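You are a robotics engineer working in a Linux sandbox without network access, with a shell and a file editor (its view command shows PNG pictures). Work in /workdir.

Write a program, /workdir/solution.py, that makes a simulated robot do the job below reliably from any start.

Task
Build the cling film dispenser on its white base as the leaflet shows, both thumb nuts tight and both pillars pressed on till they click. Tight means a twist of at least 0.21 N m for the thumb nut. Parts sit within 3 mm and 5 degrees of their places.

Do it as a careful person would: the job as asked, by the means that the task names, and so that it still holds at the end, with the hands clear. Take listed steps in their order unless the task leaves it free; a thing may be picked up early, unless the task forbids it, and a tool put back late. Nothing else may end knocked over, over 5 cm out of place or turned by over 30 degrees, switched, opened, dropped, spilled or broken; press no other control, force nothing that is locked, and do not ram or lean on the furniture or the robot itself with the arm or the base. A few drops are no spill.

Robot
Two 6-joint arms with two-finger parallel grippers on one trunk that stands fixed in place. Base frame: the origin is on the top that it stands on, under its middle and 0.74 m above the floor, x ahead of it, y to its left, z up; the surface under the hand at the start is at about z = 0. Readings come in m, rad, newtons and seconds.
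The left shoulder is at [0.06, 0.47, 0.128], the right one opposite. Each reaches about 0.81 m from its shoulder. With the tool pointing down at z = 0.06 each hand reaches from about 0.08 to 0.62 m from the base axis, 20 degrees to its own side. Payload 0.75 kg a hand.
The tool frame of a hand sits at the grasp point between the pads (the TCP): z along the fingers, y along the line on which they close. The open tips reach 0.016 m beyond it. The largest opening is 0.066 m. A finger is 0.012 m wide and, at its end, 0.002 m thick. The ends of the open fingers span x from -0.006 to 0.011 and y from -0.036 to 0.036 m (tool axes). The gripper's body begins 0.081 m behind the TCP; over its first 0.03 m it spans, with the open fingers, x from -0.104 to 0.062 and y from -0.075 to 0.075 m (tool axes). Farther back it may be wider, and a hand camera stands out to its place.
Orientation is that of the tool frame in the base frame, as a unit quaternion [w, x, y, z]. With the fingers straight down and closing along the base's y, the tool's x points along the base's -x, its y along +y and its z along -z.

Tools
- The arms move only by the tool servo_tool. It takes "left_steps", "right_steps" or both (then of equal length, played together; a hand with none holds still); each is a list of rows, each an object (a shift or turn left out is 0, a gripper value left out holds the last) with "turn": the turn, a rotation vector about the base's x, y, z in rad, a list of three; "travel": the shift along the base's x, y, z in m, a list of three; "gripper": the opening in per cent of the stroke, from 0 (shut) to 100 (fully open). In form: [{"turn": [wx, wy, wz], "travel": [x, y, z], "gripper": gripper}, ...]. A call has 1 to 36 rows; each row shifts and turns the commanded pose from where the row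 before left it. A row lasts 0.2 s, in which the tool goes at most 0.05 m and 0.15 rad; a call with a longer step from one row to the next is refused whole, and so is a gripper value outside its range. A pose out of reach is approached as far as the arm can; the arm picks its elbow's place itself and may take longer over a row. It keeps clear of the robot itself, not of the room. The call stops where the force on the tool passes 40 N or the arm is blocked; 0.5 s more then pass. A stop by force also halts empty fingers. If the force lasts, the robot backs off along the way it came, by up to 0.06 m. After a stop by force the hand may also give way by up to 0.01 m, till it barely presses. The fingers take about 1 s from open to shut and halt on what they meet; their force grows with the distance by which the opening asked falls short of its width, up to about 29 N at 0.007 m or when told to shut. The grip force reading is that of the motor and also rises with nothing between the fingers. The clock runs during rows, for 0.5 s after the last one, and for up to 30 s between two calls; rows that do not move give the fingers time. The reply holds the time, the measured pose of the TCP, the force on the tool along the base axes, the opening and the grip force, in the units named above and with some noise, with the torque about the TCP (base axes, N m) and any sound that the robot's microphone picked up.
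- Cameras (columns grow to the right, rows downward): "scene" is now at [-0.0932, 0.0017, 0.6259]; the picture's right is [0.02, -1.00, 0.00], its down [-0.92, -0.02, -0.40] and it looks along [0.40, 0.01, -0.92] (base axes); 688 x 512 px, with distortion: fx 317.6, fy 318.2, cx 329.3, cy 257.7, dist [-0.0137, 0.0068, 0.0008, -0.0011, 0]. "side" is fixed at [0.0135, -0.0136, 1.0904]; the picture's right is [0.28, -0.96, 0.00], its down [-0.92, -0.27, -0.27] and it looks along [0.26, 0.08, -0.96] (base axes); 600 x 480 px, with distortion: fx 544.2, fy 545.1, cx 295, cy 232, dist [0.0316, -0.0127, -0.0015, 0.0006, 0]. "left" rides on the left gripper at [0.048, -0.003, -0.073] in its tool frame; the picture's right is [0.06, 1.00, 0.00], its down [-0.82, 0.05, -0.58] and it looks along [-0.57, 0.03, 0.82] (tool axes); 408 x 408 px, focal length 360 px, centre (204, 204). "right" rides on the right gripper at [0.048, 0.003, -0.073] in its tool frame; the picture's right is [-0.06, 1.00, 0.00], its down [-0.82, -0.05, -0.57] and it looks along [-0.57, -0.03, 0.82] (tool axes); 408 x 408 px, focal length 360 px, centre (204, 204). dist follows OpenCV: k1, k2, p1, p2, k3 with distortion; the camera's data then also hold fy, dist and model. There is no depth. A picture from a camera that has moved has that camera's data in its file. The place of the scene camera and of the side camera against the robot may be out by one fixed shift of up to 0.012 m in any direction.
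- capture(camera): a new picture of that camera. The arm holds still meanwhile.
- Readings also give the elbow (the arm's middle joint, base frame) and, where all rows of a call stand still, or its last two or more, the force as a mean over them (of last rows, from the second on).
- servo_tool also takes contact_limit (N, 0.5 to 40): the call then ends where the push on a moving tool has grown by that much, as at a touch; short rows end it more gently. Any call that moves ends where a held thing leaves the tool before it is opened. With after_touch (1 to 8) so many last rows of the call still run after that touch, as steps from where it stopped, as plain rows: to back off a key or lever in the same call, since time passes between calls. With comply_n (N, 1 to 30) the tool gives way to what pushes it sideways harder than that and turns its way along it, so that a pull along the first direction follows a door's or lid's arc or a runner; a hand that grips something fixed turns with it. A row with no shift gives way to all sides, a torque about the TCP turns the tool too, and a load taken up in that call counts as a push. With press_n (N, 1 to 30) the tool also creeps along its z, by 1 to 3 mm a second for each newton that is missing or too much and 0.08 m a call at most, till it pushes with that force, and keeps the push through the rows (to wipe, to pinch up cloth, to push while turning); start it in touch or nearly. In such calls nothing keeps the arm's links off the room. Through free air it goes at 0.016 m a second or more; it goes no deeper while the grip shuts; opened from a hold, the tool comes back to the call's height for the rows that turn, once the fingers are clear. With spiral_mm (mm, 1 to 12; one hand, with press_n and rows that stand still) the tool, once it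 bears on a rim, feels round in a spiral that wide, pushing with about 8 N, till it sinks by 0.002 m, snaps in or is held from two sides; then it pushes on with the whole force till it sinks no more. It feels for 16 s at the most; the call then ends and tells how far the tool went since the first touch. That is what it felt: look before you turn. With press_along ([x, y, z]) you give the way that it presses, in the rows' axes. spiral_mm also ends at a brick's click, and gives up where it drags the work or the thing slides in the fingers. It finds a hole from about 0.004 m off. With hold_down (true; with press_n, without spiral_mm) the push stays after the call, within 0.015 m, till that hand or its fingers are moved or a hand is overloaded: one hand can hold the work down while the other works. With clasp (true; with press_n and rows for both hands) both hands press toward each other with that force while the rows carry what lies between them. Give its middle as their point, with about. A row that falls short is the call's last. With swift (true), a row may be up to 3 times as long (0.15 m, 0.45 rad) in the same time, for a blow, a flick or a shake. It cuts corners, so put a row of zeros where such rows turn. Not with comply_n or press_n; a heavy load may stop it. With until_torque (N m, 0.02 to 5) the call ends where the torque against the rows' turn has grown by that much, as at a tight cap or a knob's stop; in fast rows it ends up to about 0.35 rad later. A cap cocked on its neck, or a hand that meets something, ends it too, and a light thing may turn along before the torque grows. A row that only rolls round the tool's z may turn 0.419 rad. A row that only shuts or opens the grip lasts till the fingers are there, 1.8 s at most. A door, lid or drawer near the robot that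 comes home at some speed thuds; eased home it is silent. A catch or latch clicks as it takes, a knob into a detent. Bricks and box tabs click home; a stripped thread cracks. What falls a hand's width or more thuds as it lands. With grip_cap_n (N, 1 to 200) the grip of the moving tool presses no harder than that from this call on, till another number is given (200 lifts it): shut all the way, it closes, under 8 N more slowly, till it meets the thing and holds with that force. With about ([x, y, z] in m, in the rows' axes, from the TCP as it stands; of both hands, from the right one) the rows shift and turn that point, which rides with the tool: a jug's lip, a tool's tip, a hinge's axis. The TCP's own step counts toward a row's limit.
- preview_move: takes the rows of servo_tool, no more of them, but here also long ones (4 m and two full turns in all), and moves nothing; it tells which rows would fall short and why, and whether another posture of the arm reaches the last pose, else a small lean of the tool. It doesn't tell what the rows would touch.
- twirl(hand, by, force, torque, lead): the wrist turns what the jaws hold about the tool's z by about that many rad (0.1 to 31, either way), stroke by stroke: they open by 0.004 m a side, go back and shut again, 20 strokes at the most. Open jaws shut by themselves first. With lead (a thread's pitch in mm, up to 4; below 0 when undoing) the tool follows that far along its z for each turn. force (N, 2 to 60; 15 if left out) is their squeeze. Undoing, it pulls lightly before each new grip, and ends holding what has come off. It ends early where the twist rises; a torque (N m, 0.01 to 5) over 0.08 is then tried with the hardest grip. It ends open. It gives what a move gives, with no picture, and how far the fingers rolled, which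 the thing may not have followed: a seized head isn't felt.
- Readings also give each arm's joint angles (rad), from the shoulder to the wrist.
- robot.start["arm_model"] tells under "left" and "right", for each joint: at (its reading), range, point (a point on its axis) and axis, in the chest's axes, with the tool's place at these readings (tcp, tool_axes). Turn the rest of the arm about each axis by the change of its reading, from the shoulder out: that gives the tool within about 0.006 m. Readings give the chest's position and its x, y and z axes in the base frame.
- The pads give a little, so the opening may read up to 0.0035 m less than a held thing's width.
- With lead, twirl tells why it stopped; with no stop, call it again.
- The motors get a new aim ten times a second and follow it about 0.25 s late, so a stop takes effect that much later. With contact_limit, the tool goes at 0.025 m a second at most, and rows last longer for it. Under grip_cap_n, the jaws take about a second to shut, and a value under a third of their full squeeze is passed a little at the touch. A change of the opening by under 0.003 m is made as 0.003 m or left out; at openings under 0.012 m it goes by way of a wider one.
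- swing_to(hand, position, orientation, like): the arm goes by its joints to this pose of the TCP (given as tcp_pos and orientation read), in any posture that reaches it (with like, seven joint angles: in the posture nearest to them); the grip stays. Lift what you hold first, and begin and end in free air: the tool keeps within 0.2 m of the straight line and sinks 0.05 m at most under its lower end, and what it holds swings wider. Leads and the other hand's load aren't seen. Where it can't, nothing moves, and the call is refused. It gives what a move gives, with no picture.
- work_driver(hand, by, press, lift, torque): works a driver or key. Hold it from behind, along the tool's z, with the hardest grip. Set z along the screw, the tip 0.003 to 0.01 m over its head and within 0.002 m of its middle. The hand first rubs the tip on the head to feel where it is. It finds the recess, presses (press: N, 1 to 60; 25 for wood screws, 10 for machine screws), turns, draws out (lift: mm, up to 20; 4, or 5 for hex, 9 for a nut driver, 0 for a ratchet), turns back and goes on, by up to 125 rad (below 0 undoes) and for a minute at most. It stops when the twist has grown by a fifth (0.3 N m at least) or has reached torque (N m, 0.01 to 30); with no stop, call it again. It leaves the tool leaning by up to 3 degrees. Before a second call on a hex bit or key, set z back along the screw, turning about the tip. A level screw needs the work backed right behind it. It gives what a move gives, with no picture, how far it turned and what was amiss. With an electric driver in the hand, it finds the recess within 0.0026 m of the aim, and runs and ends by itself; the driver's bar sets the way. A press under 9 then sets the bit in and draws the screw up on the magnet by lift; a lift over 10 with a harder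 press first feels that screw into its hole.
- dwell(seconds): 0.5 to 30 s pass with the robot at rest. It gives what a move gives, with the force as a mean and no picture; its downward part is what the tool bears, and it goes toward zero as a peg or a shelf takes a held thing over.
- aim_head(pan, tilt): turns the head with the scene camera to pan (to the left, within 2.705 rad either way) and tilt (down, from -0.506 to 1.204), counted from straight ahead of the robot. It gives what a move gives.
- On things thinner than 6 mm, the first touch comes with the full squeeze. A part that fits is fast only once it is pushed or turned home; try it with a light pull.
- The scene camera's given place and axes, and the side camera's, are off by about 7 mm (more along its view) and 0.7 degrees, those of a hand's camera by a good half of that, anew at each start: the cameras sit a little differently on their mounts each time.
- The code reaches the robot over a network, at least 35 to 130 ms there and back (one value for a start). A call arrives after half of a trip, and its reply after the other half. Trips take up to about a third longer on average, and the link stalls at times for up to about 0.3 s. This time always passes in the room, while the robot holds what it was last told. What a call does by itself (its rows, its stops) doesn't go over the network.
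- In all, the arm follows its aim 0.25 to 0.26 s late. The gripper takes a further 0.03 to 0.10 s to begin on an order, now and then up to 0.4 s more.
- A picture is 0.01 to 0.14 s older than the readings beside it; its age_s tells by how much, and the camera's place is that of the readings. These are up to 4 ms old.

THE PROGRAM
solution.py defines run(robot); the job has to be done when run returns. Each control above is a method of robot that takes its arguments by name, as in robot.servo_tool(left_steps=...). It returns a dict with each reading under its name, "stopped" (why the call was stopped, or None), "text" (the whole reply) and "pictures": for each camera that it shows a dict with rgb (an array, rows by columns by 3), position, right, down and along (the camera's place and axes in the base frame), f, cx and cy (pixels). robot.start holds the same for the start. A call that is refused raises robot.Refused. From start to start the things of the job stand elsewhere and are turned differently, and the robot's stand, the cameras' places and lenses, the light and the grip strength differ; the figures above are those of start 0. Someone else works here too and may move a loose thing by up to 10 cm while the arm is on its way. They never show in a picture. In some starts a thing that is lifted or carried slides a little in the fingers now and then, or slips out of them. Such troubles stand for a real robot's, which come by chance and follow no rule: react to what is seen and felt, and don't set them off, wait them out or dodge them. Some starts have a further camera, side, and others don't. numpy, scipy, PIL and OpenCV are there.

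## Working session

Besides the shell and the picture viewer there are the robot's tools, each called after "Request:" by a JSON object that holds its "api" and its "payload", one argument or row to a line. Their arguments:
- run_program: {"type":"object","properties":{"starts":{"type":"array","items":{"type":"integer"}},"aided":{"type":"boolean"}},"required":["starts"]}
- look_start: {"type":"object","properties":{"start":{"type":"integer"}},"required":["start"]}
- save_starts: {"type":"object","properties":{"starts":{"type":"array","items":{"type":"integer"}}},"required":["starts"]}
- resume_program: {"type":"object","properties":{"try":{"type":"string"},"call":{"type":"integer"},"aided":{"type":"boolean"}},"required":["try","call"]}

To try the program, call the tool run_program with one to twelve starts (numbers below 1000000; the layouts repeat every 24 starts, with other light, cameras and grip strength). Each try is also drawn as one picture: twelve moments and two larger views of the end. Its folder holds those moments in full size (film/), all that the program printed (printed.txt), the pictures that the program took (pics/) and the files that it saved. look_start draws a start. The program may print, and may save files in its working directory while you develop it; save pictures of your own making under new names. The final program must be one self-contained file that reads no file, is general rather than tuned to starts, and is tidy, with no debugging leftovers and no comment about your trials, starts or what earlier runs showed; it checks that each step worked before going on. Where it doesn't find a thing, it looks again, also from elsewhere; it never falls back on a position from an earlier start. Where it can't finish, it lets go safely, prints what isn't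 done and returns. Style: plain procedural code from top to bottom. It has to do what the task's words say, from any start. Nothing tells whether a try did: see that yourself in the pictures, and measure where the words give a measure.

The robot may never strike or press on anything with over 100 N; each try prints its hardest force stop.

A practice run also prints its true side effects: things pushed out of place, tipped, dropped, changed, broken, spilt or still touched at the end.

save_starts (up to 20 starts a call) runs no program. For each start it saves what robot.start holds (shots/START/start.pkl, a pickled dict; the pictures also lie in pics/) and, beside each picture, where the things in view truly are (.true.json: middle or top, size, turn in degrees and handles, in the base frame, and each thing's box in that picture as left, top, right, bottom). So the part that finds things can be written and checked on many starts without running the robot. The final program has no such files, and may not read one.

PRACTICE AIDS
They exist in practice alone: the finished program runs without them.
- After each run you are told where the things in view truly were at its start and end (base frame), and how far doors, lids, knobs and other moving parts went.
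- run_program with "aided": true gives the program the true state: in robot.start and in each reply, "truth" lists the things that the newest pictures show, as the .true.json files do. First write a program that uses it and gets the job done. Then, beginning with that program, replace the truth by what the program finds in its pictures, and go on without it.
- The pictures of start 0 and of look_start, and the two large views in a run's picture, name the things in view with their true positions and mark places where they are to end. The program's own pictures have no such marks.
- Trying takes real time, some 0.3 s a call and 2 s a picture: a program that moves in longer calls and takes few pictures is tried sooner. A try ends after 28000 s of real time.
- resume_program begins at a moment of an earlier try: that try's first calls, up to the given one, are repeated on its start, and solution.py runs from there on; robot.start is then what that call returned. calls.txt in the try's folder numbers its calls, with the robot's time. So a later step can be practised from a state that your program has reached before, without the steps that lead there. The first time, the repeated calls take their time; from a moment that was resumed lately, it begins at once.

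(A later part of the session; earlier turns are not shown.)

```bash
cd /workdir && ls && ls runs | tail -20 && wc -l src/*.py && cat runs/028_start13/trace.txt | tail -80
```

```text
G.pkl
G2.pkl
__pycache__
an1.py
an10.py
an11.py
an12.py
an13.py
an14.py
an15.py
an16.py
an17.py
an18.py
an19.py
an2.py
an20.py
an21.py
an22.py
an23.py
an24.py
an25.py
an26.py
an27.py
an28.py
an29.py
an3.py
an30.py
an31.py
an32.py
an33.py
an34.py
an35.py
an36.py
an37.py
an38.py
an39.py
an4.py
an40.py
an41.py
an42.py
an43.py
an44.py
an45.py
an5.py
an6.py
an7.py
an8.py
an9.py
cams5.pkl
e1.py
e2.py
e3.py
e4.py
e5.py
ed.py
fallback_v1.py
final.py
fingerviews.pkl
init5.pkl
mk.sh
mki.sh
nutviews.pkl
pics
pillarviews.pkl
pnp9.pkl
runs
shots
show.py
solution.py
src
src_v1
src_v2
src_v3
src_v4
src_v5
src_v6
src_v7
start0
stats.sh
tools.py
v
025_start22
025_start7
026_start16
026_start18
026_start21
026_start3
026_start5
026_start9
027_start18
027_start21
027_start5
027_start9
028_start1
028_start11
028_start13
028_start16
028_start19
028_start3
028_start5
028_start7
  108 src/a_geom.py
   80 src/b_shapes.py
  223 src/c_vision.py
  254 src/d_arm.py
   31 src/dev.py
   21 src/devlog.py
  125 src/e_scene.py
   65 src/exp.py
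  249 src/f_hand.py
  181 src/g_plan.py
  240 src/h_work.py
  137 src/i_main.py
   45 src/inject.py
   33 src/kin.py
   35 src/models_dev.py
  121 src/x_main.py
 1948 total
survey rin(239,-360,93;0.1) bra(375,-246,-7;0.1) bra(432,-300,174;0.1) pil(154,-107,0;0.3) pil(266,-162,0;0.3) nut(166,-180,0;0.2) nut(204,-236,-2;0.3) rod(432,377,62;0.1) rod(277,454,62;0.1) fil(495,340,62;0.2) rol(325,425,62;0.2) rol(381,398,62;0.2)
  base left 0.91 [-11.64 -11.25   7.28] [-1.87  1.24  3.31]
  base left 0.95 [2.32 0.55 3.4 ] [-0.74 -0.95 -0.11]
  base left 0.96 [-0.2  -0.78  0.38] [-0.37  0.21 -0.05]
  base left 0.93 [-0.41  0.84 -0.87] [ 0.11  0.01 -0.07]
  base left 0.89 [ 0.39 -0.43  2.12] [-0.83  0.08  0.04]
  base left 0.95 [ 0.77 -0.21 -0.27] [ 0.19 -0.15  0.02]
  base left 0.96 [-0.34 -0.05  0.17] [-0.01  0.06 -0.07]
left errors [ 16.83   4.85  -0.67   1.59   3.21 -19.02   3.19  -2.52 -45.9    9.76 -28.96   0.15   0.36  -0.04   4.92  -2.54  -0.45] misfit [ 4.51 39.52  2.11  0.77  8.85  1.96  0.75]
  base right 0.86 [-18.44 -15.54  -6.22] [-2.26  0.8   2.09]
  base right 0.84 [ 0.76 -1.59  2.72] [ 0.73 -0.75  0.3 ]
  base right 0.92 [0.9  0.91 1.34] [0.59 0.26 0.09]
  base right 0.91 [-1.23 -2.11 -0.89] [-0.07 -0.12  0.08]
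  base right 0.87 [-0.39 -0.77  0.62] [ 0.83 -0.38  0.31]
  base right 0.93 [ 0.46 -0.06 -0.47] [-0.13 -0.16 -0.04]
  base right 0.94 [-0.34 -0.26 -0.74] [-0.04 -0.27  0.19]
right errors [  4.92   7.15  -0.19   0.84   4.22  -1.31  -1.27   0.77  -2.85 -35.74  40.07   0.18  -0.18  -0.27  -3.73  -0.39   0.32] misfit [31.92 29.95  1.58  0.75  9.8   1.51  2.54]
survey rin(239,-360,93;0.1) bra(375,-246,-7;0.1) bra(433,-300,174;0.1) pil(266,-162,0;0.3) pil(154,-107,0;0.3) nut(166,-180,0;0.2) nut(204,-236,-1;0.3) rod(432,377,62;0.1) rod(275,451,62;0.1) fil(495,339,62;0.2) rol(325,425,62;0.2) rol(381,398,62;0.2)
carry right bracket cost 1.0 relay lean 10.0 q [ 0.68  0.11  1.98 -0.16  0.97  0.85] [ 1.09  0.64  1.11 -0.16  1.35  1.09] 38
  locate bracket 0.07 [-3.28 -4.6  -0.01] [-0.01  0.    7.78] sd [1.96 0.58 0.35]
CARRY FAILED   40
   options [(1.28, 0.23, 0), (1.29, 0.29, 90), (1.01, 0.34, 75), (0.64, 0.45, 58)]
  look over bracket [ 0.38 -0.25] [(array([ 350.18, -197.41,    2.9 ]), 173, np.True_, 0.29)] 44
NOT BUILT relay 45
survey rin(239,-360,93;0.1) bra(432,-299,174;0.1) pil(154,-107,0;0.3) pil(266,-162,0;0.5) nut(166,-180,0;0.2) nut(204,-236,-1;0.3) rod(432,377,62;0.1) rod(275,451,62;0.1) fil(500,349,62;0.2) rol(325,425,62;0.2) rol(381,398,62;0.2)
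carry right bracket cost 6.7 relay lean -10.0 q [ 0.83  0.18  1.93 -0.18  0.97  1.02] [ 0.83  0.18  1.93 -0.18  0.97  1.02] 46
FALLEN
  locate bracket 0.59 [-14.22  -3.27  -4.86] [-8.57 -6.8  -3.67] sd [2.74 0.41 2.8 ]
CARRY FAILED   48
NOT BUILT relay 51
survey rin(239,-360,93;0.1) bra(432,-299,174;0.1) bra(343,-193,-7;0.1) pil(154,-107,0;0.3) pil(266,-162,0;0.5) nut(166,-180,1;0.2) nut(204,-236,-1;0.3) rod(432,377,62;0.1) rod(275,452,62;0.2) fil(495,339,62;0.2) rol(325,425,62;0.2) rol(381,398,62;0.2)
carry right bracket cost 1.4 relay lean 10.0 q [0.38 0.35 1.63 0.08 1.35 0.4 ] [ 1.09  0.64  1.11 -0.16  1.35 -2.05] 52
  locate bracket 0.98 [0.76 1.49 0.04] [-0.22  0.13 -0.19] sd [0.13 0.09 0.27]
  gripped bracket w 5.5 [ 0.25  0.12 -0.18] [ 0.33 -0.38 -0.2 ]
   fit_held bracket 0.7 0.94 [-0.03  0.21  0.19] [0.33 0.21 0.13] w 5.5
INJECT tip bracket [([0.336, -0.17, 0.039], 83.0, 0), ([0.418, -0.349, 0.039], -97.0, 0)] 70
CARRY FAILED   70
NOT BUILT relay 73
survey rin(239,-360,93;0.1) bra(432,-314,172;0.1) bra(343,-193,-7;0.1) pil(154,-107,0;0.3) pil(266,-161,0;0.5) nut(537,-245,0;0.2) nut(592,-260,0;0.2) rod(432,377,62;0.1) rod(275,451,62;0.2) fil(502,353,62;0.2) rol(325,425,62;0.2) rol(380,397,62;0.2)
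carry right bracket cost 1.4 relay lean 10.0 q [0.34 0.33 1.66 0.08 1.34 0.41] [ 1.09  0.64  1.11 -0.16  1.35 -2.05] 74
CARRY FAILED   74
NOT BUILT relay 75
survey rin(239,-360,93;0.1) bra(432,-314,172;0.1) bra(343,-193,-7;0.1) pil(154,-107,0;0.3) pil(266,-161,0;0.5) nut(536,-245,0;0.2) nut(592,-260,-1;0.2) rod(432,377,62;0.1) rod(275,451,62;0.1) fil(502,353,62;0.2) rol(324,425,62;0.2) rol(381,398,62;0.2)
carry right bracket cost 1.4 relay lean 0.0 q [ 0.77  0.21  1.83 -0.    1.13  0.86] [ 1.03  0.71  0.97 -0.    1.49  1.  ] 76
CARRY FAILED   76
NOT BUILT relay 77
survey rin(239,-360,93;0.1) bra(432,-314,172;0.1) pil(154,-107,0;0.3) pil(266,-161,0;0.3) nut(536,-245,0;0.2) nut(592,-260,-1;0.2) rod(432,377,62;0.1) rod(278,456,62;0.2) fil(502,353,62;0.2) rol(325,425,62;0.2) rol(380,398,62;0.2)
carry right bracket cost 1.9 relay lean 0.0 q [0.39 0.23 1.8  0.   1.15 0.48] [ 1.03  0.71  0.97 -0.    1.49 -2.15] 84
CARRY FAILED   84
NOT BUILT relay 85
survey rin(239,-360,93;0.1) pil(266,-162,0;0.3) pil(154,-107,0;0.3) nut(535,-246,-1;0.2) nut(592,-261,0;0.2) rod(276,452,62;0.2) rod(431,376,62;0.1) fil(500,349,62;0.2) rol(325,426,62;0.2) rol(381,398,62;0.2)
   options []
  look over bracket (0.15, np.float64(0.12)) [] 95
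   options []
  look over bracket (0.22, np.float64(0.36)) [] 97
   options []
  look over bracket (0.45, np.float64(0.4)) [] 99
   options []
  look over bracket (0.4, np.float64(0.12)) [] 101
NO PLAN
survey rin(239,-360,93;0.1) bra(432,-314,172;0.1) bra(343,-193,-7;0.1) pil(154,-107,0;0.3) pil(266,-162,0;0.5) nut(536,-245,0;0.2) nut(593,-261,0;0.2) rod(278,455,62;0.1) rod(430,373,62;0.1) fil(495,339,62;0.2) rol(325,425,62;0.2) rol(381,398,62;0.2)
carry right bracket cost 2.0 relay lean 10.0 q [ 0.34  0.33  1.66  0.08  1.34 -2.74] [ 1.09  0.64  1.11 -0.16  1.35  1.09] 104
CARRY FAILED   104
NOT BUILT relay 105
survey rin(239,-360,93;0.1) bra(432,-314,172;0.1) bra(343,-193,-7;0.1) pil(154,-107,0;0.3) pil(266,-162,0;0.5) nut(536,-245,0;0.2) nut(593,-261,0;0.2) rod(431,376,62;0.1) rod(278,456,62;0.1) fil(495,339,62;0.2) rol(325,425,62;0.2) rol(381,398,62;0.2)
carry right bracket cost 2.0 relay lean 10.0 q [ 0.85  0.15  1.93 -0.18  1.01 -2.11] [ 1.09  0.64  1.11 -0.16  1.35 -2.05] 106
CARRY FAILED   106
NOT BUILT relay 107
survey rin(239,-360,93;0.1) bra(432,-314,172;0.1) bra(343,-193,-7;0.1) pil(154,-107,0;0.3) pil(266,-162,0;0.5) nut(536,-246,-1;0.2) nut(593,-260,0;0.2) rod(432,377,62;0.1) rod(278,456,62;0.1) fil(495,339,62;0.2) rol(325,425,62;0.2) rol(381,398,62;0.2)
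carry right bracket cost 2.4 relay lean 0.0 q [ 0.39  0.23  1.8  -0.    1.14 -2.67] [ 1.03  0.71  0.97 -0.    1.49  1.  ] 108
CARRY FAILED   108
NOT BUILT relay 109
Not done: left side bracket, right side bracket
```

```bash
cd /workdir && cat src/i_main.py src/h_work.py
```

```text
# ---------------------------------------------------------------- the job

def job_steps():
    """The leaflet's steps in their order: name, kind of part, and its seat on the base."""
    def seat(x, y, z=0.0, yaw=0):
        return flat(x * MM, y * MM, z * MM, yaw * DEG)

    sides, ends = (('left', 1), ('right', -1)), (('far', 1), ('near', -1))
    steps = [(name + ' side bracket', 'bracket', seat(STUD[0], s * (WALL_Y + 3), 0, 90 - 90 * s)) for name, s in sides]
    steps += [(name + ' thumb nut', 'nut', seat(STUD[0], s * STUD[1], 6)) for name, s in sides]
    steps += [(name + ' pillar', 'pillar', seat(PEG[0], s * PEG[1])) for name, s in sides]
    steps += [('cup ring', 'ring', seat(PEG[0], 0, 45, 90))]
    for kind in ('roller', 'rod'):
        steps += [(name + ' ' + kind, kind, seat(STUD[0] + s * SLOTS[kind], 0, 67, 90)) for name, s in ends]
    return steps + [('film roll', 'film', seat(STUD[0], 0, 103.3, 90))]


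def set_up(cell):
    """Moves the hands out of the view, finds the base and the things, and calibrates both arms."""
    if not all(swing_aside(arm) for arm in cell['arms'].values()):
        return False
    for glance in GLANCES:
        picture = scene_picture(cell, glance)
        found = find_base(picture)
        if found:
            break
    else:
        return False
    cell['base'], cell['scene_error'], cell['balance'] = found
    leaflet = find_leaflet(scene_view(cell, picture), cell['base'])
    cell['things'] = [{'kind': 'robot', 'T': np.eye(4)}, {'kind': 'base', 'T': cell['base'], 'built': True},
                      {'kind': 'leaflet', 'T': leaflet}]
    survey(cell, COUNTS)
    return all(learn_arm(cell, arm) for arm in cell['arms'].values())


def carry(cell, plan):
    """Takes the thing to the plan's end and lets it go there; false if that failed."""
    arm, thing = plan['arm'], plan['thing']
    thing['T'], thing['seen'] = plan['start'], False
    print('carry', arm['side'], thing['kind'], 'cost %.1f' % plan['cost'], 'relay' * plan['relay'], 'lean', (plan['grip'][0, 2] / DEG).round(), 'q', solve(arm, thing['T'] @ plan['grip']), solve(arm, plan['end'] @ plan['grip']), len(CALLS))  # DEV
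    taken = take(cell, arm, thing, plan['grip'])
    origin = thing['T'] @ plan['grip']
    if taken and put(cell, arm, plan['end'], DESCENT['relay' if plan['relay'] else thing['kind']]):
        if tipped(thing):
            roll_upright(arm, plan['end'])
        else:
            let_go(arm)
            thing['T'] = plan['end']
        thing['seen'] = True
        return True
    print('CARRY FAILED', 'taken' * taken, 'holding' * holding(arm), len(CALLS))  # DEV
    arm['shunned'].append(plan['end' if taken else 'start'] @ plan['grip'])
    if arm['held']:
        put_back(arm, origin)
    return False


def fell_in(cell, plan):
    """Whether a thing that was lost right over its seat has dropped onto it."""
    arm, thing, seat = plan['arm'], plan['thing'], plan['end']
    if plan['relay'] or norm(gap(thing['T'], seat)[:2]) > 0.03 or not hover(arm, seat @ plan['grip']):
        return False
    seated(cell, arm, thing, seat)
    print('FELL IN', thing['seen'], gap(thing['T'], seat)[:3] * 1000)  # DEV
    return thing['seen'] and norm(gap(thing['T'], seat)[:2]) < 3 * MM


def fasten(cell, carrier, thing, seat):
    """Tightens a nut or presses a pillar home, with the arm of that side; true once it is fast and down."""
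    arm, is_nut = cell['arms']['left' if (inv(cell['base']) @ seat)[1, 3] > 0 else 'right'], thing['kind'] == 'nut'
    if arm is not carrier:
        park(carrier)
    for _ in range(3):
        fast = tighten(arm, seat) if is_nut else press(cell, arm, thing, seat)
        withdraw(arm)
        down = seated(cell, arm, thing, seat)
        thing['threaded'] = is_nut and (fast or (thing['seen'] and thing['T'][2, 3] < seat[2, 3] + 5 * MM))
        if (fast and down) or not thing['threaded']:
            break
    park(arm)
    return fast and down


def build(cell, kind, seat):
    """Gets one part into its seat, fastens it and checks it; tries again where that fails."""
    for _ in range(10):
        survey(cell, [kind])
        plan = choose(cell, kind, seat)
        if plan is None and missing(cell, kind):
            scout(cell, kind)
            plan = choose(cell, kind, seat)
        if plan is None:
            print('NO PLAN')  # DEV
            cell['things'], cell['misses'] = [thing for thing in cell['things'] if not tipped(thing)], []
            continue
        arm, thing = plan['arm'], plan['thing']
        done = carry(cell, plan) and not plan['relay']
        withdraw(arm)
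        done = done or fell_in(cell, plan)
        if kind in TIPPED and not thing['seen'] and not tipped(thing):
            look_again(cell, arm, thing)
        if done and (kind == 'nut' or (kind == 'pillar' and not arm['clicked'])):
            done = fasten(cell, arm, thing, seat)
        else:
            done = done and seated(cell, arm, thing, plan['end'])
            park(arm)
        if done:
            thing.update(T=seat, seen=True, built=True)
            return True
        print('NOT BUILT', 'relay' * plan['relay'], len(CALLS))  # DEV
        if thing.get('threaded'):
            break
    return False


def run(robot):
    robot = Spy(robot)  # DEV
    np.set_printoptions(linewidth=200, suppress=True, precision=2)  # DEV
    cell = {'robot': robot, 'arms': {side: make_arm(robot, side) for side in ('left', 'right')},
            'head': robot.start['head pan, tilt'], 'glance': GLANCES[0], 'misses': []}
    steps = job_steps()
    ready = set_up(cell)
    while ready and steps and build(cell, steps[0][1], cell['base'] @ steps[0][2]):
        print('Done:', steps.pop(0)[0])
    print('Not done: ' + ', '.join(step[0] for step in steps) if steps else 'The dispenser is built.')
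    return cell  # DEV


job = run  # DEV
def run(robot):  # DEV
    cell = None  # DEV
    try: cell = job(robot)  # DEV
    except Exception: print(traceback.format_exc())  # DEV
    dump(cell)  # DEV


# ---------------------------------------------------------------- taking and putting

# Heights over the seat, in mm: where a thing first touches, how far it is fed, and under which it counts as down.
DESCENT = {'bracket': (21.2, -3, 2), 'nut': (15.2, 8.5, 11), 'pillar': (13.7, -3, 5), 'ring': (13, -3, 2),
           'rod': (17.5, -3, 8), 'roller': (28, -3, 8), 'film': (10, -3, 2), 'relay': (0, -3, 2)}


def holding(arm):
    if arm['held'] is None:
        return False
    kind, width = arm['held']['kind'], arm['width'] / MM
    return -3.7 < width - THICKNESS[kind] < 3 or (kind == 'ring' and abs(width - RING_WALL) < 3)


def rise(arm, height):
    """Goes up that far, or as far as the arm reaches; an empty hand backs off along its fingers."""
    for share in (1, 0.8, 0.6, 0.4):
        goal = raised(tool(arm), share * height) if arm['held'] else backed(tool(arm), share * height)
        if norm(wrist_offset(arm, goal)) < 0.598:
            return move(arm, goal, 0.05)
    return False


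def let_go(arm, spare=2.5):
    """Slackens the arm and opens the fingers a little."""
    thing, here = arm['held'], tool(arm)
    play(arm, [aim_for(arm, arm['q'], 0)] * 2)
    set_fingers(arm, open_for(thing['kind'], spare))
    thing['T'], arm['held'] = here @ arm['grasp'], None


def withdraw(arm):
    rise(arm, 0.06)
    set_fingers(arm, FULL_OPENING)


def hover(arm, T):
    """Brings the open hand over this pose, or as near to there as it reaches."""
    above = backed(T, 0.05) if T[2, 2] < -0.86 else T @ pose((0, 0, -0.06))
    wrist = wrist_offset(arm, above)
    above[:2, 3] -= 1.2 * wrist[:2] * max(0.0, 1 - 0.59 / norm(wrist))
    return travel(arm, above, FULL_OPENING)


def approach(cell, arm, thing, grip):
    """Measures the thing from right above its grip; a lying thing is first seen from nearer its end."""
    along = across = 8 * MM
    if thing['kind'] in LYING:
        if not hover(arm, upright(thing) @ pointing((0.03, 0, 0.05))) or not locate(cell, arm, thing, along, across):
            return False
        along, across = 0.5 * MM, 3 * MM
    for _ in range(3):
        before = thing['T'] @ grip
        if not hover(arm, before) or not locate(cell, arm, thing, along, across):
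            return False
        if norm(gap(thing['T'] @ grip, before)[:3]) < 4 * MM:
            break
        along, across = min(along, 3 * MM), 3 * MM
    return True


def take(cell, arm, thing, grip):
    """Finds the thing under the hand, grips it and lifts it; false if it isn't held then."""
    if not approach(cell, arm, thing, grip):
        cell['misses'].append(dict(thing))
        return False
    kind, goal = thing['kind'], thing['T'] @ grip
    built = solids(other for other in cell['things'] if other.get('built'))
    if clearance(apply(goal, hand_points(open_for(kind, 6))), built) < -1.5 * MM:
        print('NO ROOM')  # DEV
        thing['seen'] = True
        return False
    top = max(piece['points'][:, 2].max() for piece in solids([thing]))
    if not set_fingers(arm, open_for(kind, 6)) or not move(arm, backed(goal, min(0.035, top + 0.021 - goal[2, 3]))):
        return False
    leeway = (0.7 if kind == 'film' else 1.2) * MM
    settle(arm, backed(goal, tool(arm)[2, 3] - goal[2, 3]), leeway, 5 * MM, 1.2 * DEG, tries=4)
    if not move(arm, goal, 0.035, learn=0.3) or not settle(arm, goal, 0.8 * MM, 1.5 * MM, 1.0 * DEG):
        return False
    set_fingers(arm, (THICKNESS[kind] - 4.5) * MM if kind == 'film' else 0)
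    slip = gap(inv(tool(arm)) @ goal @ PADS, PADS) * (1, 0, 1, 0, 1, 0)
    arm['held'], arm['grasp'] = thing, nudged(PADS, slip) @ inv(grip @ PADS)
    print('  gripped', kind, 'w %.1f' % (arm['width'] * 1000), gap(tool(arm), goal)[:3] * 1000, gap(tool(arm), goal)[3:] / DEG)  # DEV
    if not holding(arm):
        let_go(arm, 6)
        return False
    note_grasp(cell, arm)
    return rise(arm, 0.045) and holding(arm)


def lower(arm, goal, start, end):
    """Feeds the held thing down in short stages, between two heights over its goal; gives the height where it rests."""
    for height in np.linspace(start, end, int((start - end) / (6 * MM)) + 2)[1:]:
        moved_on = move(arm, raised(goal, height), 0.016, learn=0)
        above = tool(arm)[2, 3] - goal[2, 3]
        print('   lower %.1f' % (height * 1000), gap(tool(arm), goal)[:3] * 1000, gap(tool(arm), goal)[3:] / DEG)  # DEV
        if not moved_on or above > height + 4 * MM:
            break
    return above


def line_up(cell, arm, seat, height, first_grasp):
    """Brings the held thing over its seat and measures both; false if it is lost, out of reach or has swung far."""
    for _ in range(3):
        before = seat @ inv(arm['grasp'])
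        swung = norm(gap(arm['grasp'], first_grasp)[3:]) > 17 * DEG
        if swung or not travel(arm, raised(before, height)) or not holding(arm):
            return False
        view = hand_view(arm)
        check_grasp(cell, arm, view)
        sight_base(cell, arm, view, solids(other for other in cell['things'] if other['kind'] != 'base'))
        if norm(gap(seat @ inv(arm['grasp']), before) / (1, 1, 2, 10, 10, 10)) < 3 * MM:
            break
    return True


def put(cell, arm, seat, descent):
    """Lowers the held thing into its seat, lifting it and aiming anew where it catches; true once it is down."""
    entry, depth, slack = np.array(descent) * MM
    kind, first_grasp, arm['clicked'] = arm['held']['kind'], arm['grasp'], False
    for attempt in range(6):
        if not line_up(cell, arm, seat, entry + 10 * MM, first_grasp):
            return False
        offset = 1.1 * MM * (attempt > 1) * (kind != 'film') * rot((0, 0, attempt * np.pi / 2))[:, 0]
        goal = pose(offset) @ seat @ inv(arm['grasp'])
        settle(arm, raised(goal, entry + 4 * MM), height=2 * MM, point=arm['grasp'][:3, 3])
        down = lower(arm, goal, entry + 4 * MM, depth) < slack
        if kind == 'pillar' and arm['clicked']:
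            return True
        if down and holding(arm):
            made_out = check_grasp(cell, arm, hand_view(arm))
            miss = gap(tool(arm) @ arm['grasp'], seat)
            print('  at bottom', made_out, miss[:3] * 1000, miss[3:] / DEG)  # DEV
            centred = kind not in LYING or abs(miss[:3] @ seat[:3, 0]) < 1.3 * MM
            if (made_out and centred or attempt > 1) and miss[2] < slack + 2 * MM and norm(miss[3:5]) < 3.5 * DEG:
                return True
        move(arm, raised(goal, entry + 10 * MM), 0.03)
    return False


def roll_upright(arm, T):
    """Rolls the held bracket, which lies on its wall at T, onto its foot; the fingers ease it over as they open."""
    bracket = arm['held']
    for goal, opening in roll_stages(T, inv(arm['grasp'])):
        if not move(arm, goal, 0.03, opening, learn=0.3):
            let_go(arm)
            return
        print('   roll', gap(tool(arm), goal)[:3] * 1000, gap(tool(arm), goal)[3:] / DEG, arm['width'], len(CALLS))  # DEV
    arm['held'], bracket['T'] = None, T @ inv(TIPPED['bracket']) @ pose((0, 2.9 * MM, 0))


def put_back(arm, origin):
    """Frees a hand: what it still holds is set down with the tool at the pose where it was gripped."""
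    if holding(arm):
        travel(arm, raised(origin, 0.045))
        settle(arm, raised(origin, 0.035), 1 * MM, 3 * MM, 1 * DEG, tries=4)
        lower(arm, origin, 0.035, -3 * MM)
    let_go(arm)


# ---------------------------------------------------------------- fastening

FINGERTIP, SPIGOT_GRIP, SPIGOT_OPENING = np.array([4.5, 0, 16]) * MM, 47.5 * MM, 26 * MM
NUT_GRIP, NUT_OPENING, STROKE, FULL_TWIST, LEAST_TWIST = 27.5 * MM, 35 * MM, 0.55, 0.42, 0.3


def press(cell, arm, pillar, seat):
    """Holds a pillar by its spigot, fingertips at its shoulder, and pushes ever harder; true once it has clicked."""
    grip = pointing((0, 0, SPIGOT_GRIP)) @ pose(-FINGERTIP)
    goal = best_turn(arm, 'pillar', seat, grip, 3, around(cell, pillar))[1] @ grip
    if not travel(arm, raised(goal, 0.025), SPIGOT_OPENING):
        return False
    settle(arm, raised(goal, 0.02), 1.0 * MM, 5 * MM, 1.0 * DEG, tries=4)
    if not move(arm, goal, 0.035, learn=0.3):
        return False
    settle(arm, goal, 0.7 * MM, 1.2 * MM, 1.0 * DEG, FINGERTIP)
    set_fingers(arm, 0)
    start = tool(arm)  # DEV
    print('  spigot w %.1f' % (arm['width'] * 1000), gap(start, goal)[:3] * 1000)  # DEV
    arm['clicked'], q, bend = False, arm['q'], -jacobian(arm, FINGERTIP)[2] / STIFFNESS
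    for force in range(4, 35, 3):
        if arm['clicked'] or not 4 * MM < arm['width'] < 10 * MM:
            break
        if not play(arm, [aim_for(arm, q + force * bend, np.clip(force * bend / FRICTION, -1, 1))] * 3):
            break
        print('   press', gap(tool(arm), start)[:3] * 1000, arm['reply'][arm['side'] + '_wrist_force'], force)  # DEV
    play(arm, [aim_for(arm, arm['q'], 0)] * 2)
    set_fingers(arm, SPIGOT_OPENING)
    return arm['clicked']


def roll_wrist(arm, q, start, end, **options):
    """Turns the last joint alone, from one angle to another."""
    way = np.eye(6)[5] * np.sign(end - start)
    angles = np.linspace(start, end, int(abs(end - start) / 0.13) + 2)[1:]
    return play(arm, [aim_for(arm, np.r_[q[:5], angle], way) for angle in angles], **options)


def load_nut(arm, q, last):
    """Turns on in small steps, as far as the stroke goes; true once the wrist has felt the full twist."""
    angle, twists, step = arm['q'][5], [], 0.03 * arm['hand']
    while (last - angle) / step > -4:
        roll_wrist(arm, q, angle, angle + step)
        angle += step
        twists.append(arm['reply'][arm['side'] + '_moment'][2])
        print('   load %.3f' % (angle - arm['q'][5]), arm['reply'][arm['side'] + '_moment'], arm['width'])  # DEV
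        if twists[-1] > FULL_TWIST or sum(twist > LEAST_TWIST for twist in twists) > 6:
            return True
    return False


def tighten(arm, seat):
    """Screws the nut in this seat down stroke by stroke; true once it is tight."""
    middle = pointing(seat[:3, 3] + (0, 0, NUT_GRIP), yaw_of(seat) - np.sign(arm['points'][1][1]) * np.pi / 2)
    q = solve(arm, middle)
    if q is None or not travel(arm, raised(middle, 0.03), NUT_OPENING + 6 * MM):
        return False
    settle(arm, raised(middle, 0.025), 1.0 * MM, 5 * MM, 1.0 * DEG, tries=4)
    if not move(arm, middle, 0.035, learn=0.3):
        return False
    first, last = q[5] - STROKE * arm['hand'], q[5] + STROKE * arm['hand']
    for _ in range(50):
        path = [np.r_[arm['q'][:5], angle] for angle in np.linspace(arm['q'][5], first, 9)]
        follow(arm, path, NUT_OPENING, wait=True)
        settle(arm, tool(arm, np.r_[q[:5], arm['q'][5]]), 0.8 * MM, 2 * MM, 1.0 * DEG, tries=4)
        set_fingers(arm, 0)
        if abs(arm['width'] / MM + 1 - THICKNESS['nut']) > 4:
            break
        here = arm['q']
        free = roll_wrist(arm, here, here[5], last, until_torque=0.12)
        print('   stroke', _, free, gap(tool(arm), middle)[:3] * 1000, '%.3f' % (last - arm['q'][5]), arm['reply'][arm['side'] + '_moment'], arm['width'])  # DEV
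        if (not free or arm['reply'][arm['side'] + '_moment'][2] > 0.15) and load_nut(arm, here, last):
            play(arm, [aim_for(arm, arm['q'], 0)] * 2)
            set_fingers(arm, NUT_OPENING)
            move(arm, middle, learn=0)
            return True
    set_fingers(arm, NUT_OPENING)
    return False
```

```bash
cd /workdir && cat src/d_arm.py src/e_scene.py
```

```text
# ---------------------------------------------------------------- arm model

JOINTS = [0, 1, 3, 4, 5, 6]
SAG = np.array([0, 1.9, 1.5, 14, 6, 0]) * 1e-3
FRICTION = np.array([3.0, 5.2, 8.0, 3.0, 3.0, 3.2]) * 1e-3
LOAD_FRICTION = np.array([0, 0.9, 0, 0, 0, 0]) * 1e-3
STIFFNESS = np.array([250, 265, 212, 70, 70, 9])
# What calibration estimates: the arm's foot (6), the zeros of the last five joints, the camera's seat (6).
ERROR_SIGMA = np.array([15, 15, 2, 3, 3, 30, 7, 7, 45, 45, 70, 0.6, 0.6, 1.0, 3, 3, 3]) * 1e-3
FULL_OPENING, HAND_LENGTH, EASY_REACH, CRUISE = 0.066, 0.2, 0.572, 0.19


def make_arm(robot, side):
    start = robot.start
    model = start['arm_model'][side]
    axes = np.array(model['axis'])[JOINTS]
    u, _, v = np.linalg.svd(np.array(model['tool_axes']).T)
    tcp = pose(np.add(model['tcp'], start['chest position']), u @ v)
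    arm = {'robot': robot, 'side': side, 'at': np.array(model['at'])[JOINTS], 'tool': tcp,
           'axes': axes / np.linalg.norm(axes, axis=1)[:, None], 'range': np.array(model['range'])[JOINTS],
           'points': np.array(model['point'])[JOINTS] + start['chest position'],
           'seat': inv(tcp) @ stated_pose(start['pictures'][side]), 'sightings': [],
           'hand': np.sign(axes[0, 2]), 'trim': np.zeros(6), 'width': start[side + '_width'],
           'held': None, 'clicked': False, 'shunned': []}
    arm['q'], arm['aim'] = arm['at'], tcp
    set_errors(arm, np.zeros(ERROR_SIGMA.size))
    return arm


def set_errors(arm, errors):
    shoulder = pose(arm['points'][1])
    arm['errors'], arm['zeros'] = errors, np.r_[0, errors[6:11]]
    arm['foot'] = nudged(shoulder, errors[:6]) @ inv(shoulder)
    arm['camera'] = nudged(arm['seat'], errors[11:])


def chain(arm, q):
    """The tool's pose as the readings give it, its Jacobian, and gravity's torque on each joint."""
    T, axes, points = np.eye(4), np.zeros((6, 3)), np.zeros((6, 3))
    for j in range(6):
        axes[j], points[j] = T[:3, :3] @ arm['axes'][j], apply(T, arm['points'][j])
        R = rot(arm['axes'][j] * (q[j] - arm['at'][j]))
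        T = T @ pose(arm['points'][j] - R @ arm['points'][j], R)
    T = T @ arm['tool']
    masses = np.triu(np.tile([0.0, 0.9, 0.9, 0.4, 0.8, 0.0], (6, 1)))
    centres = np.vstack([points[0], (points[1] + points[2]) / 2, points[3:], points[5]])
    levers = masses @ centres - masses.sum(1)[:, None] * points
    load = 9.81 * (levers[:, 0] * axes[:, 1] - levers[:, 1] * axes[:, 0])
    return T, np.vstack([np.cross(axes, T[:3, 3] - points).T, axes.T]), load


def tool(arm, q=None):
    """Where the tool truly is, now or at these joint readings."""
    return arm['foot'] @ chain(arm, (arm['q'] if q is None else q) + arm['zeros'])[0]


def jacobian(arm, point):
    """How the joints shift and turn this point of the tool."""
    T, J, _ = chain(arm, arm['q'])
    J[:3] += np.cross(J[3:].T, T[:3, :3] @ point).T
    return J


def wrist_offset(arm, T):
    return apply(T, (0, 0, -HAND_LENGTH)) - apply(arm['foot'], arm['points'][1])


def solve(arm, goal, q=None):
    """Joint readings that put the tool at the goal, near q or in the usual posture; None if there are none."""
    if q is None:
        x, y, _ = wrist_offset(arm, goal)
        azimuth = np.arctan2(y, x)
        roll = wrap(azimuth - np.arctan2(-goal[1, 0], -goal[0, 0]))
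        q = np.array([arm['hand'] * azimuth, 0.3, 1.4, 0, 1.5, arm['hand'] * roll])
    goal = inv(arm['foot']) @ goal
    for _ in range(30):
        T, J, _ = chain(arm, q + arm['zeros'])
        miss = gap(goal, T)
        if np.abs(miss).max() < 2e-5:
            return q if ((q > arm['range'][:, 0] + 0.05) & (q < arm['range'][:, 1] - 0.05)).all() else None
        step = np.linalg.solve(J.T @ J + 1e-7 * np.eye(6), J.T @ miss)
        q = q + step / max(1.0, np.abs(step).max() / 0.4)
    return None


def read(arm, reply):
    """Takes over a reply's readings; the tool's position sharpens the coarse joint angles."""
    side = arm['side']
    q = np.array(reply[side + '_joint angles'])[JOINTS]
    T, J, _ = chain(arm, q)
    A = np.vstack([np.eye(6) / 0.35e-3, J[:3] / 0.08e-3])
    b = np.r_[np.zeros(6), (reply[side + '_tcp_pos'] - T[:3, 3]) / 0.08e-3]
    arm['q'], arm['width'] = q + np.linalg.lstsq(A, b, rcond=None)[0], reply[side + '_width']
    arm['reply'] = reply
    sounds = ' '.join(text for text in reply['text'].splitlines() if text.startswith('heard'))
    arm['clicked'] |= 'snap' in sounds or 'click' in sounds
    return reply


def pointing(position, yaw=0.0, lean=(0, 0, 0)):
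    """The tool pointing down with its camera looking toward yaw, then leaned by a rotation vector."""
    return pose(position, rot(lean) @ rot((0, 0, yaw)) @ np.diag([-1.0, 1.0, -1.0]))


# ---------------------------------------------------------------- motion

def aim_for(arm, q, way):
    """The pose to command so that the soft joints get to q, each moving the given way (-1, 0 or 1)."""
    load = chain(arm, q)[2]
    return nudged(chain(arm, q - SAG * load + way * (FRICTION + LOAD_FRICTION * np.abs(load)))[0], arm['trim'])


def play(arm, aims, opening=None, **options):
    """Commands these poses, one row each; false if the arm was stopped or the rows were refused."""
    robot, poses = arm['robot'], [arm['aim']]
    for aim in aims:
        last, step = poses[-1], gap(aim, poses[-1])
        parts = int(max(norm(step[:3]) / 0.045, norm(step[3:]) / 0.14)) + 1
        poses += [nudged(last, step * (part + 1) / parts) for part in range(parts)]
    rows = [{'travel': list(step[:3]), 'turn': list(step[3:])} for step in map(gap, poses[1:], poses)]
    if opening is not None:
        rows[0]['gripper'] = float(np.clip(100 * opening / FULL_OPENING, 0, 100))
    for first in range(0, len(rows), 36):
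        try:
            reply = read(arm, robot.servo_tool(**{arm['side'] + '_steps': rows[first:first + 36]}, **options))
        except robot.Refused:
            print('REFUSED', traceback.format_exc())  # DEV
            return False
        if reply['stopped'] or 'out of reach' in reply['text']:
            print('STOPPED', reply['stopped'])  # DEV
            # The robot has put its command back to where the arm is.
            arm['trim'] = np.zeros(6)
            arm['aim'] = aim_for(arm, arm['q'], 0)
            return False
        arm['aim'] = poses[min(first + 36, len(rows))]
    return True


def follow(arm, path, opening=None, learn=0.6, wait=False):
    """Runs along a path of joint angles, then slackens the joints so that they stay put."""
    steps = np.diff([arm['q'], *path], axis=0)
    ways = np.sign(steps) * (np.abs(steps) > 2e-4)
    aims = [aim_for(arm, q, way) for q, way in zip(path, ways)]
    done = play(arm, aims[:wait] * 2 + aims + aims[-1:] + [aim_for(arm, path[-1], 0)], opening)
    LOG.append(('follow', arm['side'], path[-1] - steps.sum(0), path[-1], arm['q'], ways[-1], arm['trim'].copy(), learn, len(steps)))  # DEV
    if done:
        short = chain(arm, arm['q'])[1] @ ((path[-1] - arm['q']) * np.abs(ways[-1]))
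        arm['trim'] += learn * np.clip(short, -0.015, 0.015)
    return done


def line(arm, q, goal, speed, end=None):
    """Joint angles along a straight line from q to the goal, with a soft start and stop; None if out of reach."""
    end = solve(arm, goal, q) if end is None else end
    if end is None:
        return None
    start, path = tool(arm, q), []
    step = gap(goal, start)
    rows = int(max(norm(step[:3]) / (0.2 * speed), np.abs(end - q).max() / 0.12) * 1.4) + 2
    ramp = 1 - np.cos(np.pi * np.arange(1, rows + 1) / (rows + 0.6))
    for share in ramp / ramp[-1]:
        between = q + share * (end - q)
        T = nudged(start, step * share)
        if np.abs(end - q).max() > 0.8:
            T[:3, :3] = tool(arm, between)[:3, :3]
        exact = solve(arm, T, between)
        path.append(between if exact is None else exact)
    return path


def move(arm, goal, speed=0.08, opening=None, learn=0.5):
    path = line(arm, arm['q'], goal, speed)
    return path is not None and follow(arm, path, opening, learn)


def aloft(arm, T, tucked=False):
    """The pose at cruising height, drawn into easy reach; tucked, also away from the leaflet and the pole."""
    T = raised(T, max(0.0, CRUISE - T[2, 3]))
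    if tucked:
        T[0, 3] = np.clip(T[0, 3], 0.2, 0.39)
    wrist = wrist_offset(arm, T)
    T[:2, 3] -= wrist[:2] * max(0.0, 1 - np.sqrt(EASY_REACH ** 2 - wrist[2] ** 2) / norm(wrist[:2]))
    return T


def travel(arm, goal, opening=None):
    """Goes up, across at cruising height, and down to the goal."""
    here, q, path = tool(arm), arm['q'], []
    step = gap(goal, here)
    if norm(step[:2]) < 0.035 and norm(step[3:]) < 0.25:
        return move(arm, goal, opening=opening)
    legs = [aloft(arm, here), aloft(arm, here, True), aloft(arm, goal, True), aloft(arm, goal), goal]
    for number, leg in enumerate(legs):
        if number == 4 or np.abs(gap(leg, tool(arm, q))).max() > 0.012:
            part = line(arm, q, leg, 0.18, solve(arm, leg) if number == 2 else None)
            if part is None:
                return False
            path, q = path + part, part[-1]
    return follow(arm, path, opening)


def settle(arm, goal, side=0.5 * MM, height=1.5 * MM, angle=0.6 * DEG, point=(0, 0, 0), tries=10):
    """Pulses single joints till a point of the tool is that near its goal."""
    tolerance, urge, trim = np.array([side, side, height, angle, angle, angle]), np.zeros(6), arm['trim'].copy()
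    for attempt in range(tries + 1):
        miss = gap(goal @ pose(point), tool(arm) @ pose(point)) / tolerance
        if max(norm(miss[:2]), abs(miss[2]), norm(miss[3:])) < 1 + attempt / tries:
            LOG.append(('settle', arm['side'], attempt, miss * tolerance))  # DEV
            return True
        J = jacobian(arm, point) / tolerance[:, None]
        scatter = np.linalg.norm(J, axis=0) * np.array([0.6, 1.5, 2.5, 2.5, 2.5, 2.5]) * 1e-3
        options = []
        for used in np.array(list(np.ndindex(*[2] * 6)))[1:]:
            A = J * used
            step = np.linalg.solve(A.T @ A + 400 * np.eye(6), A.T @ miss)
            options.append((norm(miss - J @ step) ** 2 + 0.5 * norm(scatter * used) ** 2, tuple(step)))
        step, before = np.array(min(options)[1]), arm['q']
        pulse = aim_for(arm, before + step, np.sign(step) * (1 + urge))
        if not play(arm, [pulse, pulse, aim_for(arm, before + step, 0)]):
            return False
        short = (before + step - arm['q']) * np.abs(np.sign(step))
        stuck = np.abs(arm['q'] - before) < 0.3 * np.abs(step)
        urge = np.clip(urge + 0.3 * short * np.sign(step) / FRICTION + 0.1 * stuck, -0.6, 1.0)
        arm['trim'] += 0.3 * chain(arm, arm['q'])[1] @ np.clip(short, -0.02, 0.02)
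    LOG.append(('settle', arm['side'], 99, miss * tolerance))  # DEV
    # Something may be in the way, so the shortfall tells nothing about the arm.
    arm['trim'] = trim
    return False


def set_fingers(arm, opening):
    return play(arm, [arm['aim']] * 3, opening)


def rest_pose(arm):
    return pointing((0.3, arm['points'][1][1], 0.25))


def park(arm):
    return travel(arm, rest_pose(arm))


def swing_aside(arm):
    """Goes by the joints to the rest pose; this also makes the commanded pose known."""
    robot, goal = arm['robot'], rest_pose(arm)
    x, y, z, w = Rotation.from_matrix(goal[:3, :3]).as_quat()
    try:
        read(arm, robot.swing_to(hand=arm['side'], position=list(goal[:3, 3]), orientation=[w, x, y, z]))
    except robot.Refused:
        return False
    arm['aim'] = goal
    return True


# ---------------------------------------------------------------- finding things with the scene camera

BASE_TOP = 10 * MM
COUNTS = {'ring': 1, 'bracket': 2, 'pillar': 2, 'nut': 2, 'rod': 2, 'film': 1, 'roller': 2}
REST_HEIGHT = {'ring': 14, 'bracket': 0, 'pillar': 0, 'nut': 0, 'rod': 26, 'film': 37, 'roller': 26}
REST_YAWS = {'bracket': range(0, 360, 12), 'pillar': [0], 'nut': [0], 'rod': range(0, 180, 5)}
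# How a thing lies that has tipped over: a bracket on its wall, a pillar on its side.
TIPPED = {'bracket': pose((0, 0, 2.9 * MM), rot((np.pi / 2, 0, 0))),
          'pillar': pose((0, 25 * MM, 10 * MM), rot((np.pi / 2, 0, 0)))}
# The angles (degrees) at which it may be propped up from there by something under it.
PROPS = {'bracket': (0, 15, 32), 'pillar': (0,)}
GLANCES = ((0, 0), (0.35, 0), (-0.35, 0), (0, -0.2))
TABLE_SPOTS = [(x, y) for x in np.arange(0.02, 0.6, 0.08) for y in np.arange(-0.56, 0.57, 0.08)]


def solids(things):
    return [piece for thing in things for piece in moved(SHAPES[thing['kind']], thing['T'])]


def white_balance(view, base):
    """The factors that make the base's face a neutral grey of 200."""
    face = np.array(block(np.linspace(-0.11, 0.11, 15), np.linspace(-0.15, 0.15, 21), [0]))
    pixels = project(view, apply(base, face))
    pixels = pixels[in_sight(view, pixels)]
    return 200 / np.percentile(sample(view['rgb'], pixels[None])[0], 70, axis=0)


def find_base(picture):
    """The base's pose, and the scene camera's error and white balance as the base shows them; or None."""
    stated = stated_pose(picture)
    view = make_view(picture, stated)
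    red, blue = view['rgb'][..., 0], view['rgb'][..., 2]
    pale = ((red > 0.85 * blue) & (red > 0.6 * np.percentile(red, 98))).astype(np.float32)
    rests = [flat(0, 0, BASE_TOP, yaw * DEG) for yaw in range(-18, 19, 6)]
    score, guess = search(view, SHAPES['base'][:1], rests, pale, pale, [s for s in TABLE_SPOTS if s[0] < 0.4])
    T, share, _ = fit(view, SHAPES['base'], guess, [0.02, 0.02, 0.015, 0.015, 0.015, 0.1], span=10)
    if score < 0.6 or share < 0.6:
        return None
    base = flat(*T[:2, 3], BASE_TOP, yaw_of(T))
    return base, inv(stated) @ base @ inv(T) @ stated, white_balance(view, T)


def find_leaflet(view, base):
    guesses = [flat(base[0, 3] + 0.16, base[1, 3] + y) for y in np.arange(-0.24, 0.2, 0.03)]
    fits = [fit(view, SHAPES['leaflet'], guess, [0.02, 0.03, 1e-3, 1e-3, 0.02, 0.1], span=14) for guess in guesses]
    return max(fits, key=lambda entry: entry[1])[0]


def over_base(cell, T):
    x, y, _ = np.abs(apply(inv(cell['base']), T[:3, 3]))
    return x < 0.1235 and y < 0.164


def tipped(thing):
    return thing['kind'] in TIPPED and thing['T'][2, 2] < 0.7


def at_height(T, eye, height):
    """T slid along the line of sight to that height."""
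    ray = T[:3, 3] - eye
    return pose(T[:3, 3] + ray * (height - T[2, 3]) / ray[2], T[:3, :3])


def rests_of(kind, near):
    """The ways in which a thing may rest, each in all its turns; only from near by is a tipped thing told apart."""
    yaws = REST_YAWS.get(kind, range(0, 180, 10))
    ways = [[flat(0, 0, REST_HEIGHT[kind] * MM, yaw * DEG) for yaw in yaws]]
    for prop in PROPS.get(kind, ()) if near else ():
        propped = pose(axes=rot((-prop * DEG, 0, 0))) @ TIPPED[kind]
        ways.append([flat(0, 0, 0, yaw * DEG) @ propped for yaw in range(0, 360, 12)])
    return ways


def find_things(cell, view, kind, near=False):
    """The things of a kind that lie loose and aren't noted yet; places that twice proved empty don't count."""
    shape, found, count, eye = SHAPES[kind], [], missing(cell, kind), view['T'][:3, 3]
    known = cell['things'] + [a for a in cell['misses'] if a['kind'] == kind
                              and sum(norm(gap(a['T'], b['T'])[:2]) < 0.012 for b in cell['misses']) > 1]
    colour, sigma = shape[0]['colour'], [0.005, 0.005, 1e-4, 1e-3, 1e-3, 0.1]
    mask = np.float32(colour_mask(view['rgb'], colour) & (view['hidden'] == 0))
    while len(found) < count:
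        alike = [thing for thing in known + found if thing['kind'] != 'base' or colour in LIGHT]
        taken, options = silhouette(view, solids(alike), grow=1), []
        for rests in rests_of(kind, near):
            score, guess = search(view, shape, rests, mask * (1 - 0.75 * taken), mask * (1 - taken), TABLE_SPOTS)
            LOG.append(('search', kind, score))  # DEV
            if not REST_HEIGHT[kind] and over_base(cell, guess):
                guess = at_height(guess, eye, guess[2, 3] + BASE_TOP)
            if score > 0.42:
                T, share, _ = fit(view, shape, guess, sigma, solids(known + found), span=12 if near else 5)
                options.append((score + share, {'kind': kind, 'T': T, 'doubt': 1 - score, 'eye': eye}))
        if near: print('   options', [(round(v, 2), round(t['doubt'], 2), round(np.arccos(min(1, t['T'][2, 2])) / DEG)) for v, t in options])  # DEV
        if not options:
            break
        found.append(max(options, key=lambda entry: entry[0])[1])
    return found


def scene_picture(cell, glance):
    if glance != cell['glance']:
        cell['robot'].aim_head(pan=cell['head'][0] + glance[0], tilt=cell['head'][1] + glance[1])
        cell['glance'] = glance
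    return cell['robot'].capture(camera='scene')['pictures']['scene']


def scene_view(cell, picture):
    return make_view(picture, stated_pose(picture) @ cell['scene_error'], cell['balance'])


def missing(cell, kind):
    return COUNTS[kind] - sum(thing['kind'] == kind for thing in cell['things'])


def survey(cell, wanted):
    """Notes where the loose things lie; looks from other head angles too till the wanted kinds are all found."""
    cell['things'] = [thing for thing in cell['things'] if thing['kind'] not in COUNTS or thing.get('seen')]
    for glance in GLANCES:
        view = scene_view(cell, scene_picture(cell, glance))
        for kind in COUNTS:
            cell['things'] += find_things(cell, view, kind)
        if not any(missing(cell, kind) for kind in wanted):
            break
    print('survey', ' '.join('%s(%d,%d,%d;%.1f)' % (t['kind'][:3], *(t['T'][:2, 3] * 1000), yaw_of(t['T']) / DEG, t['doubt']) for t in cell['things'] if t['kind'] in COUNTS and not t.get('seen')))  # DEV
```

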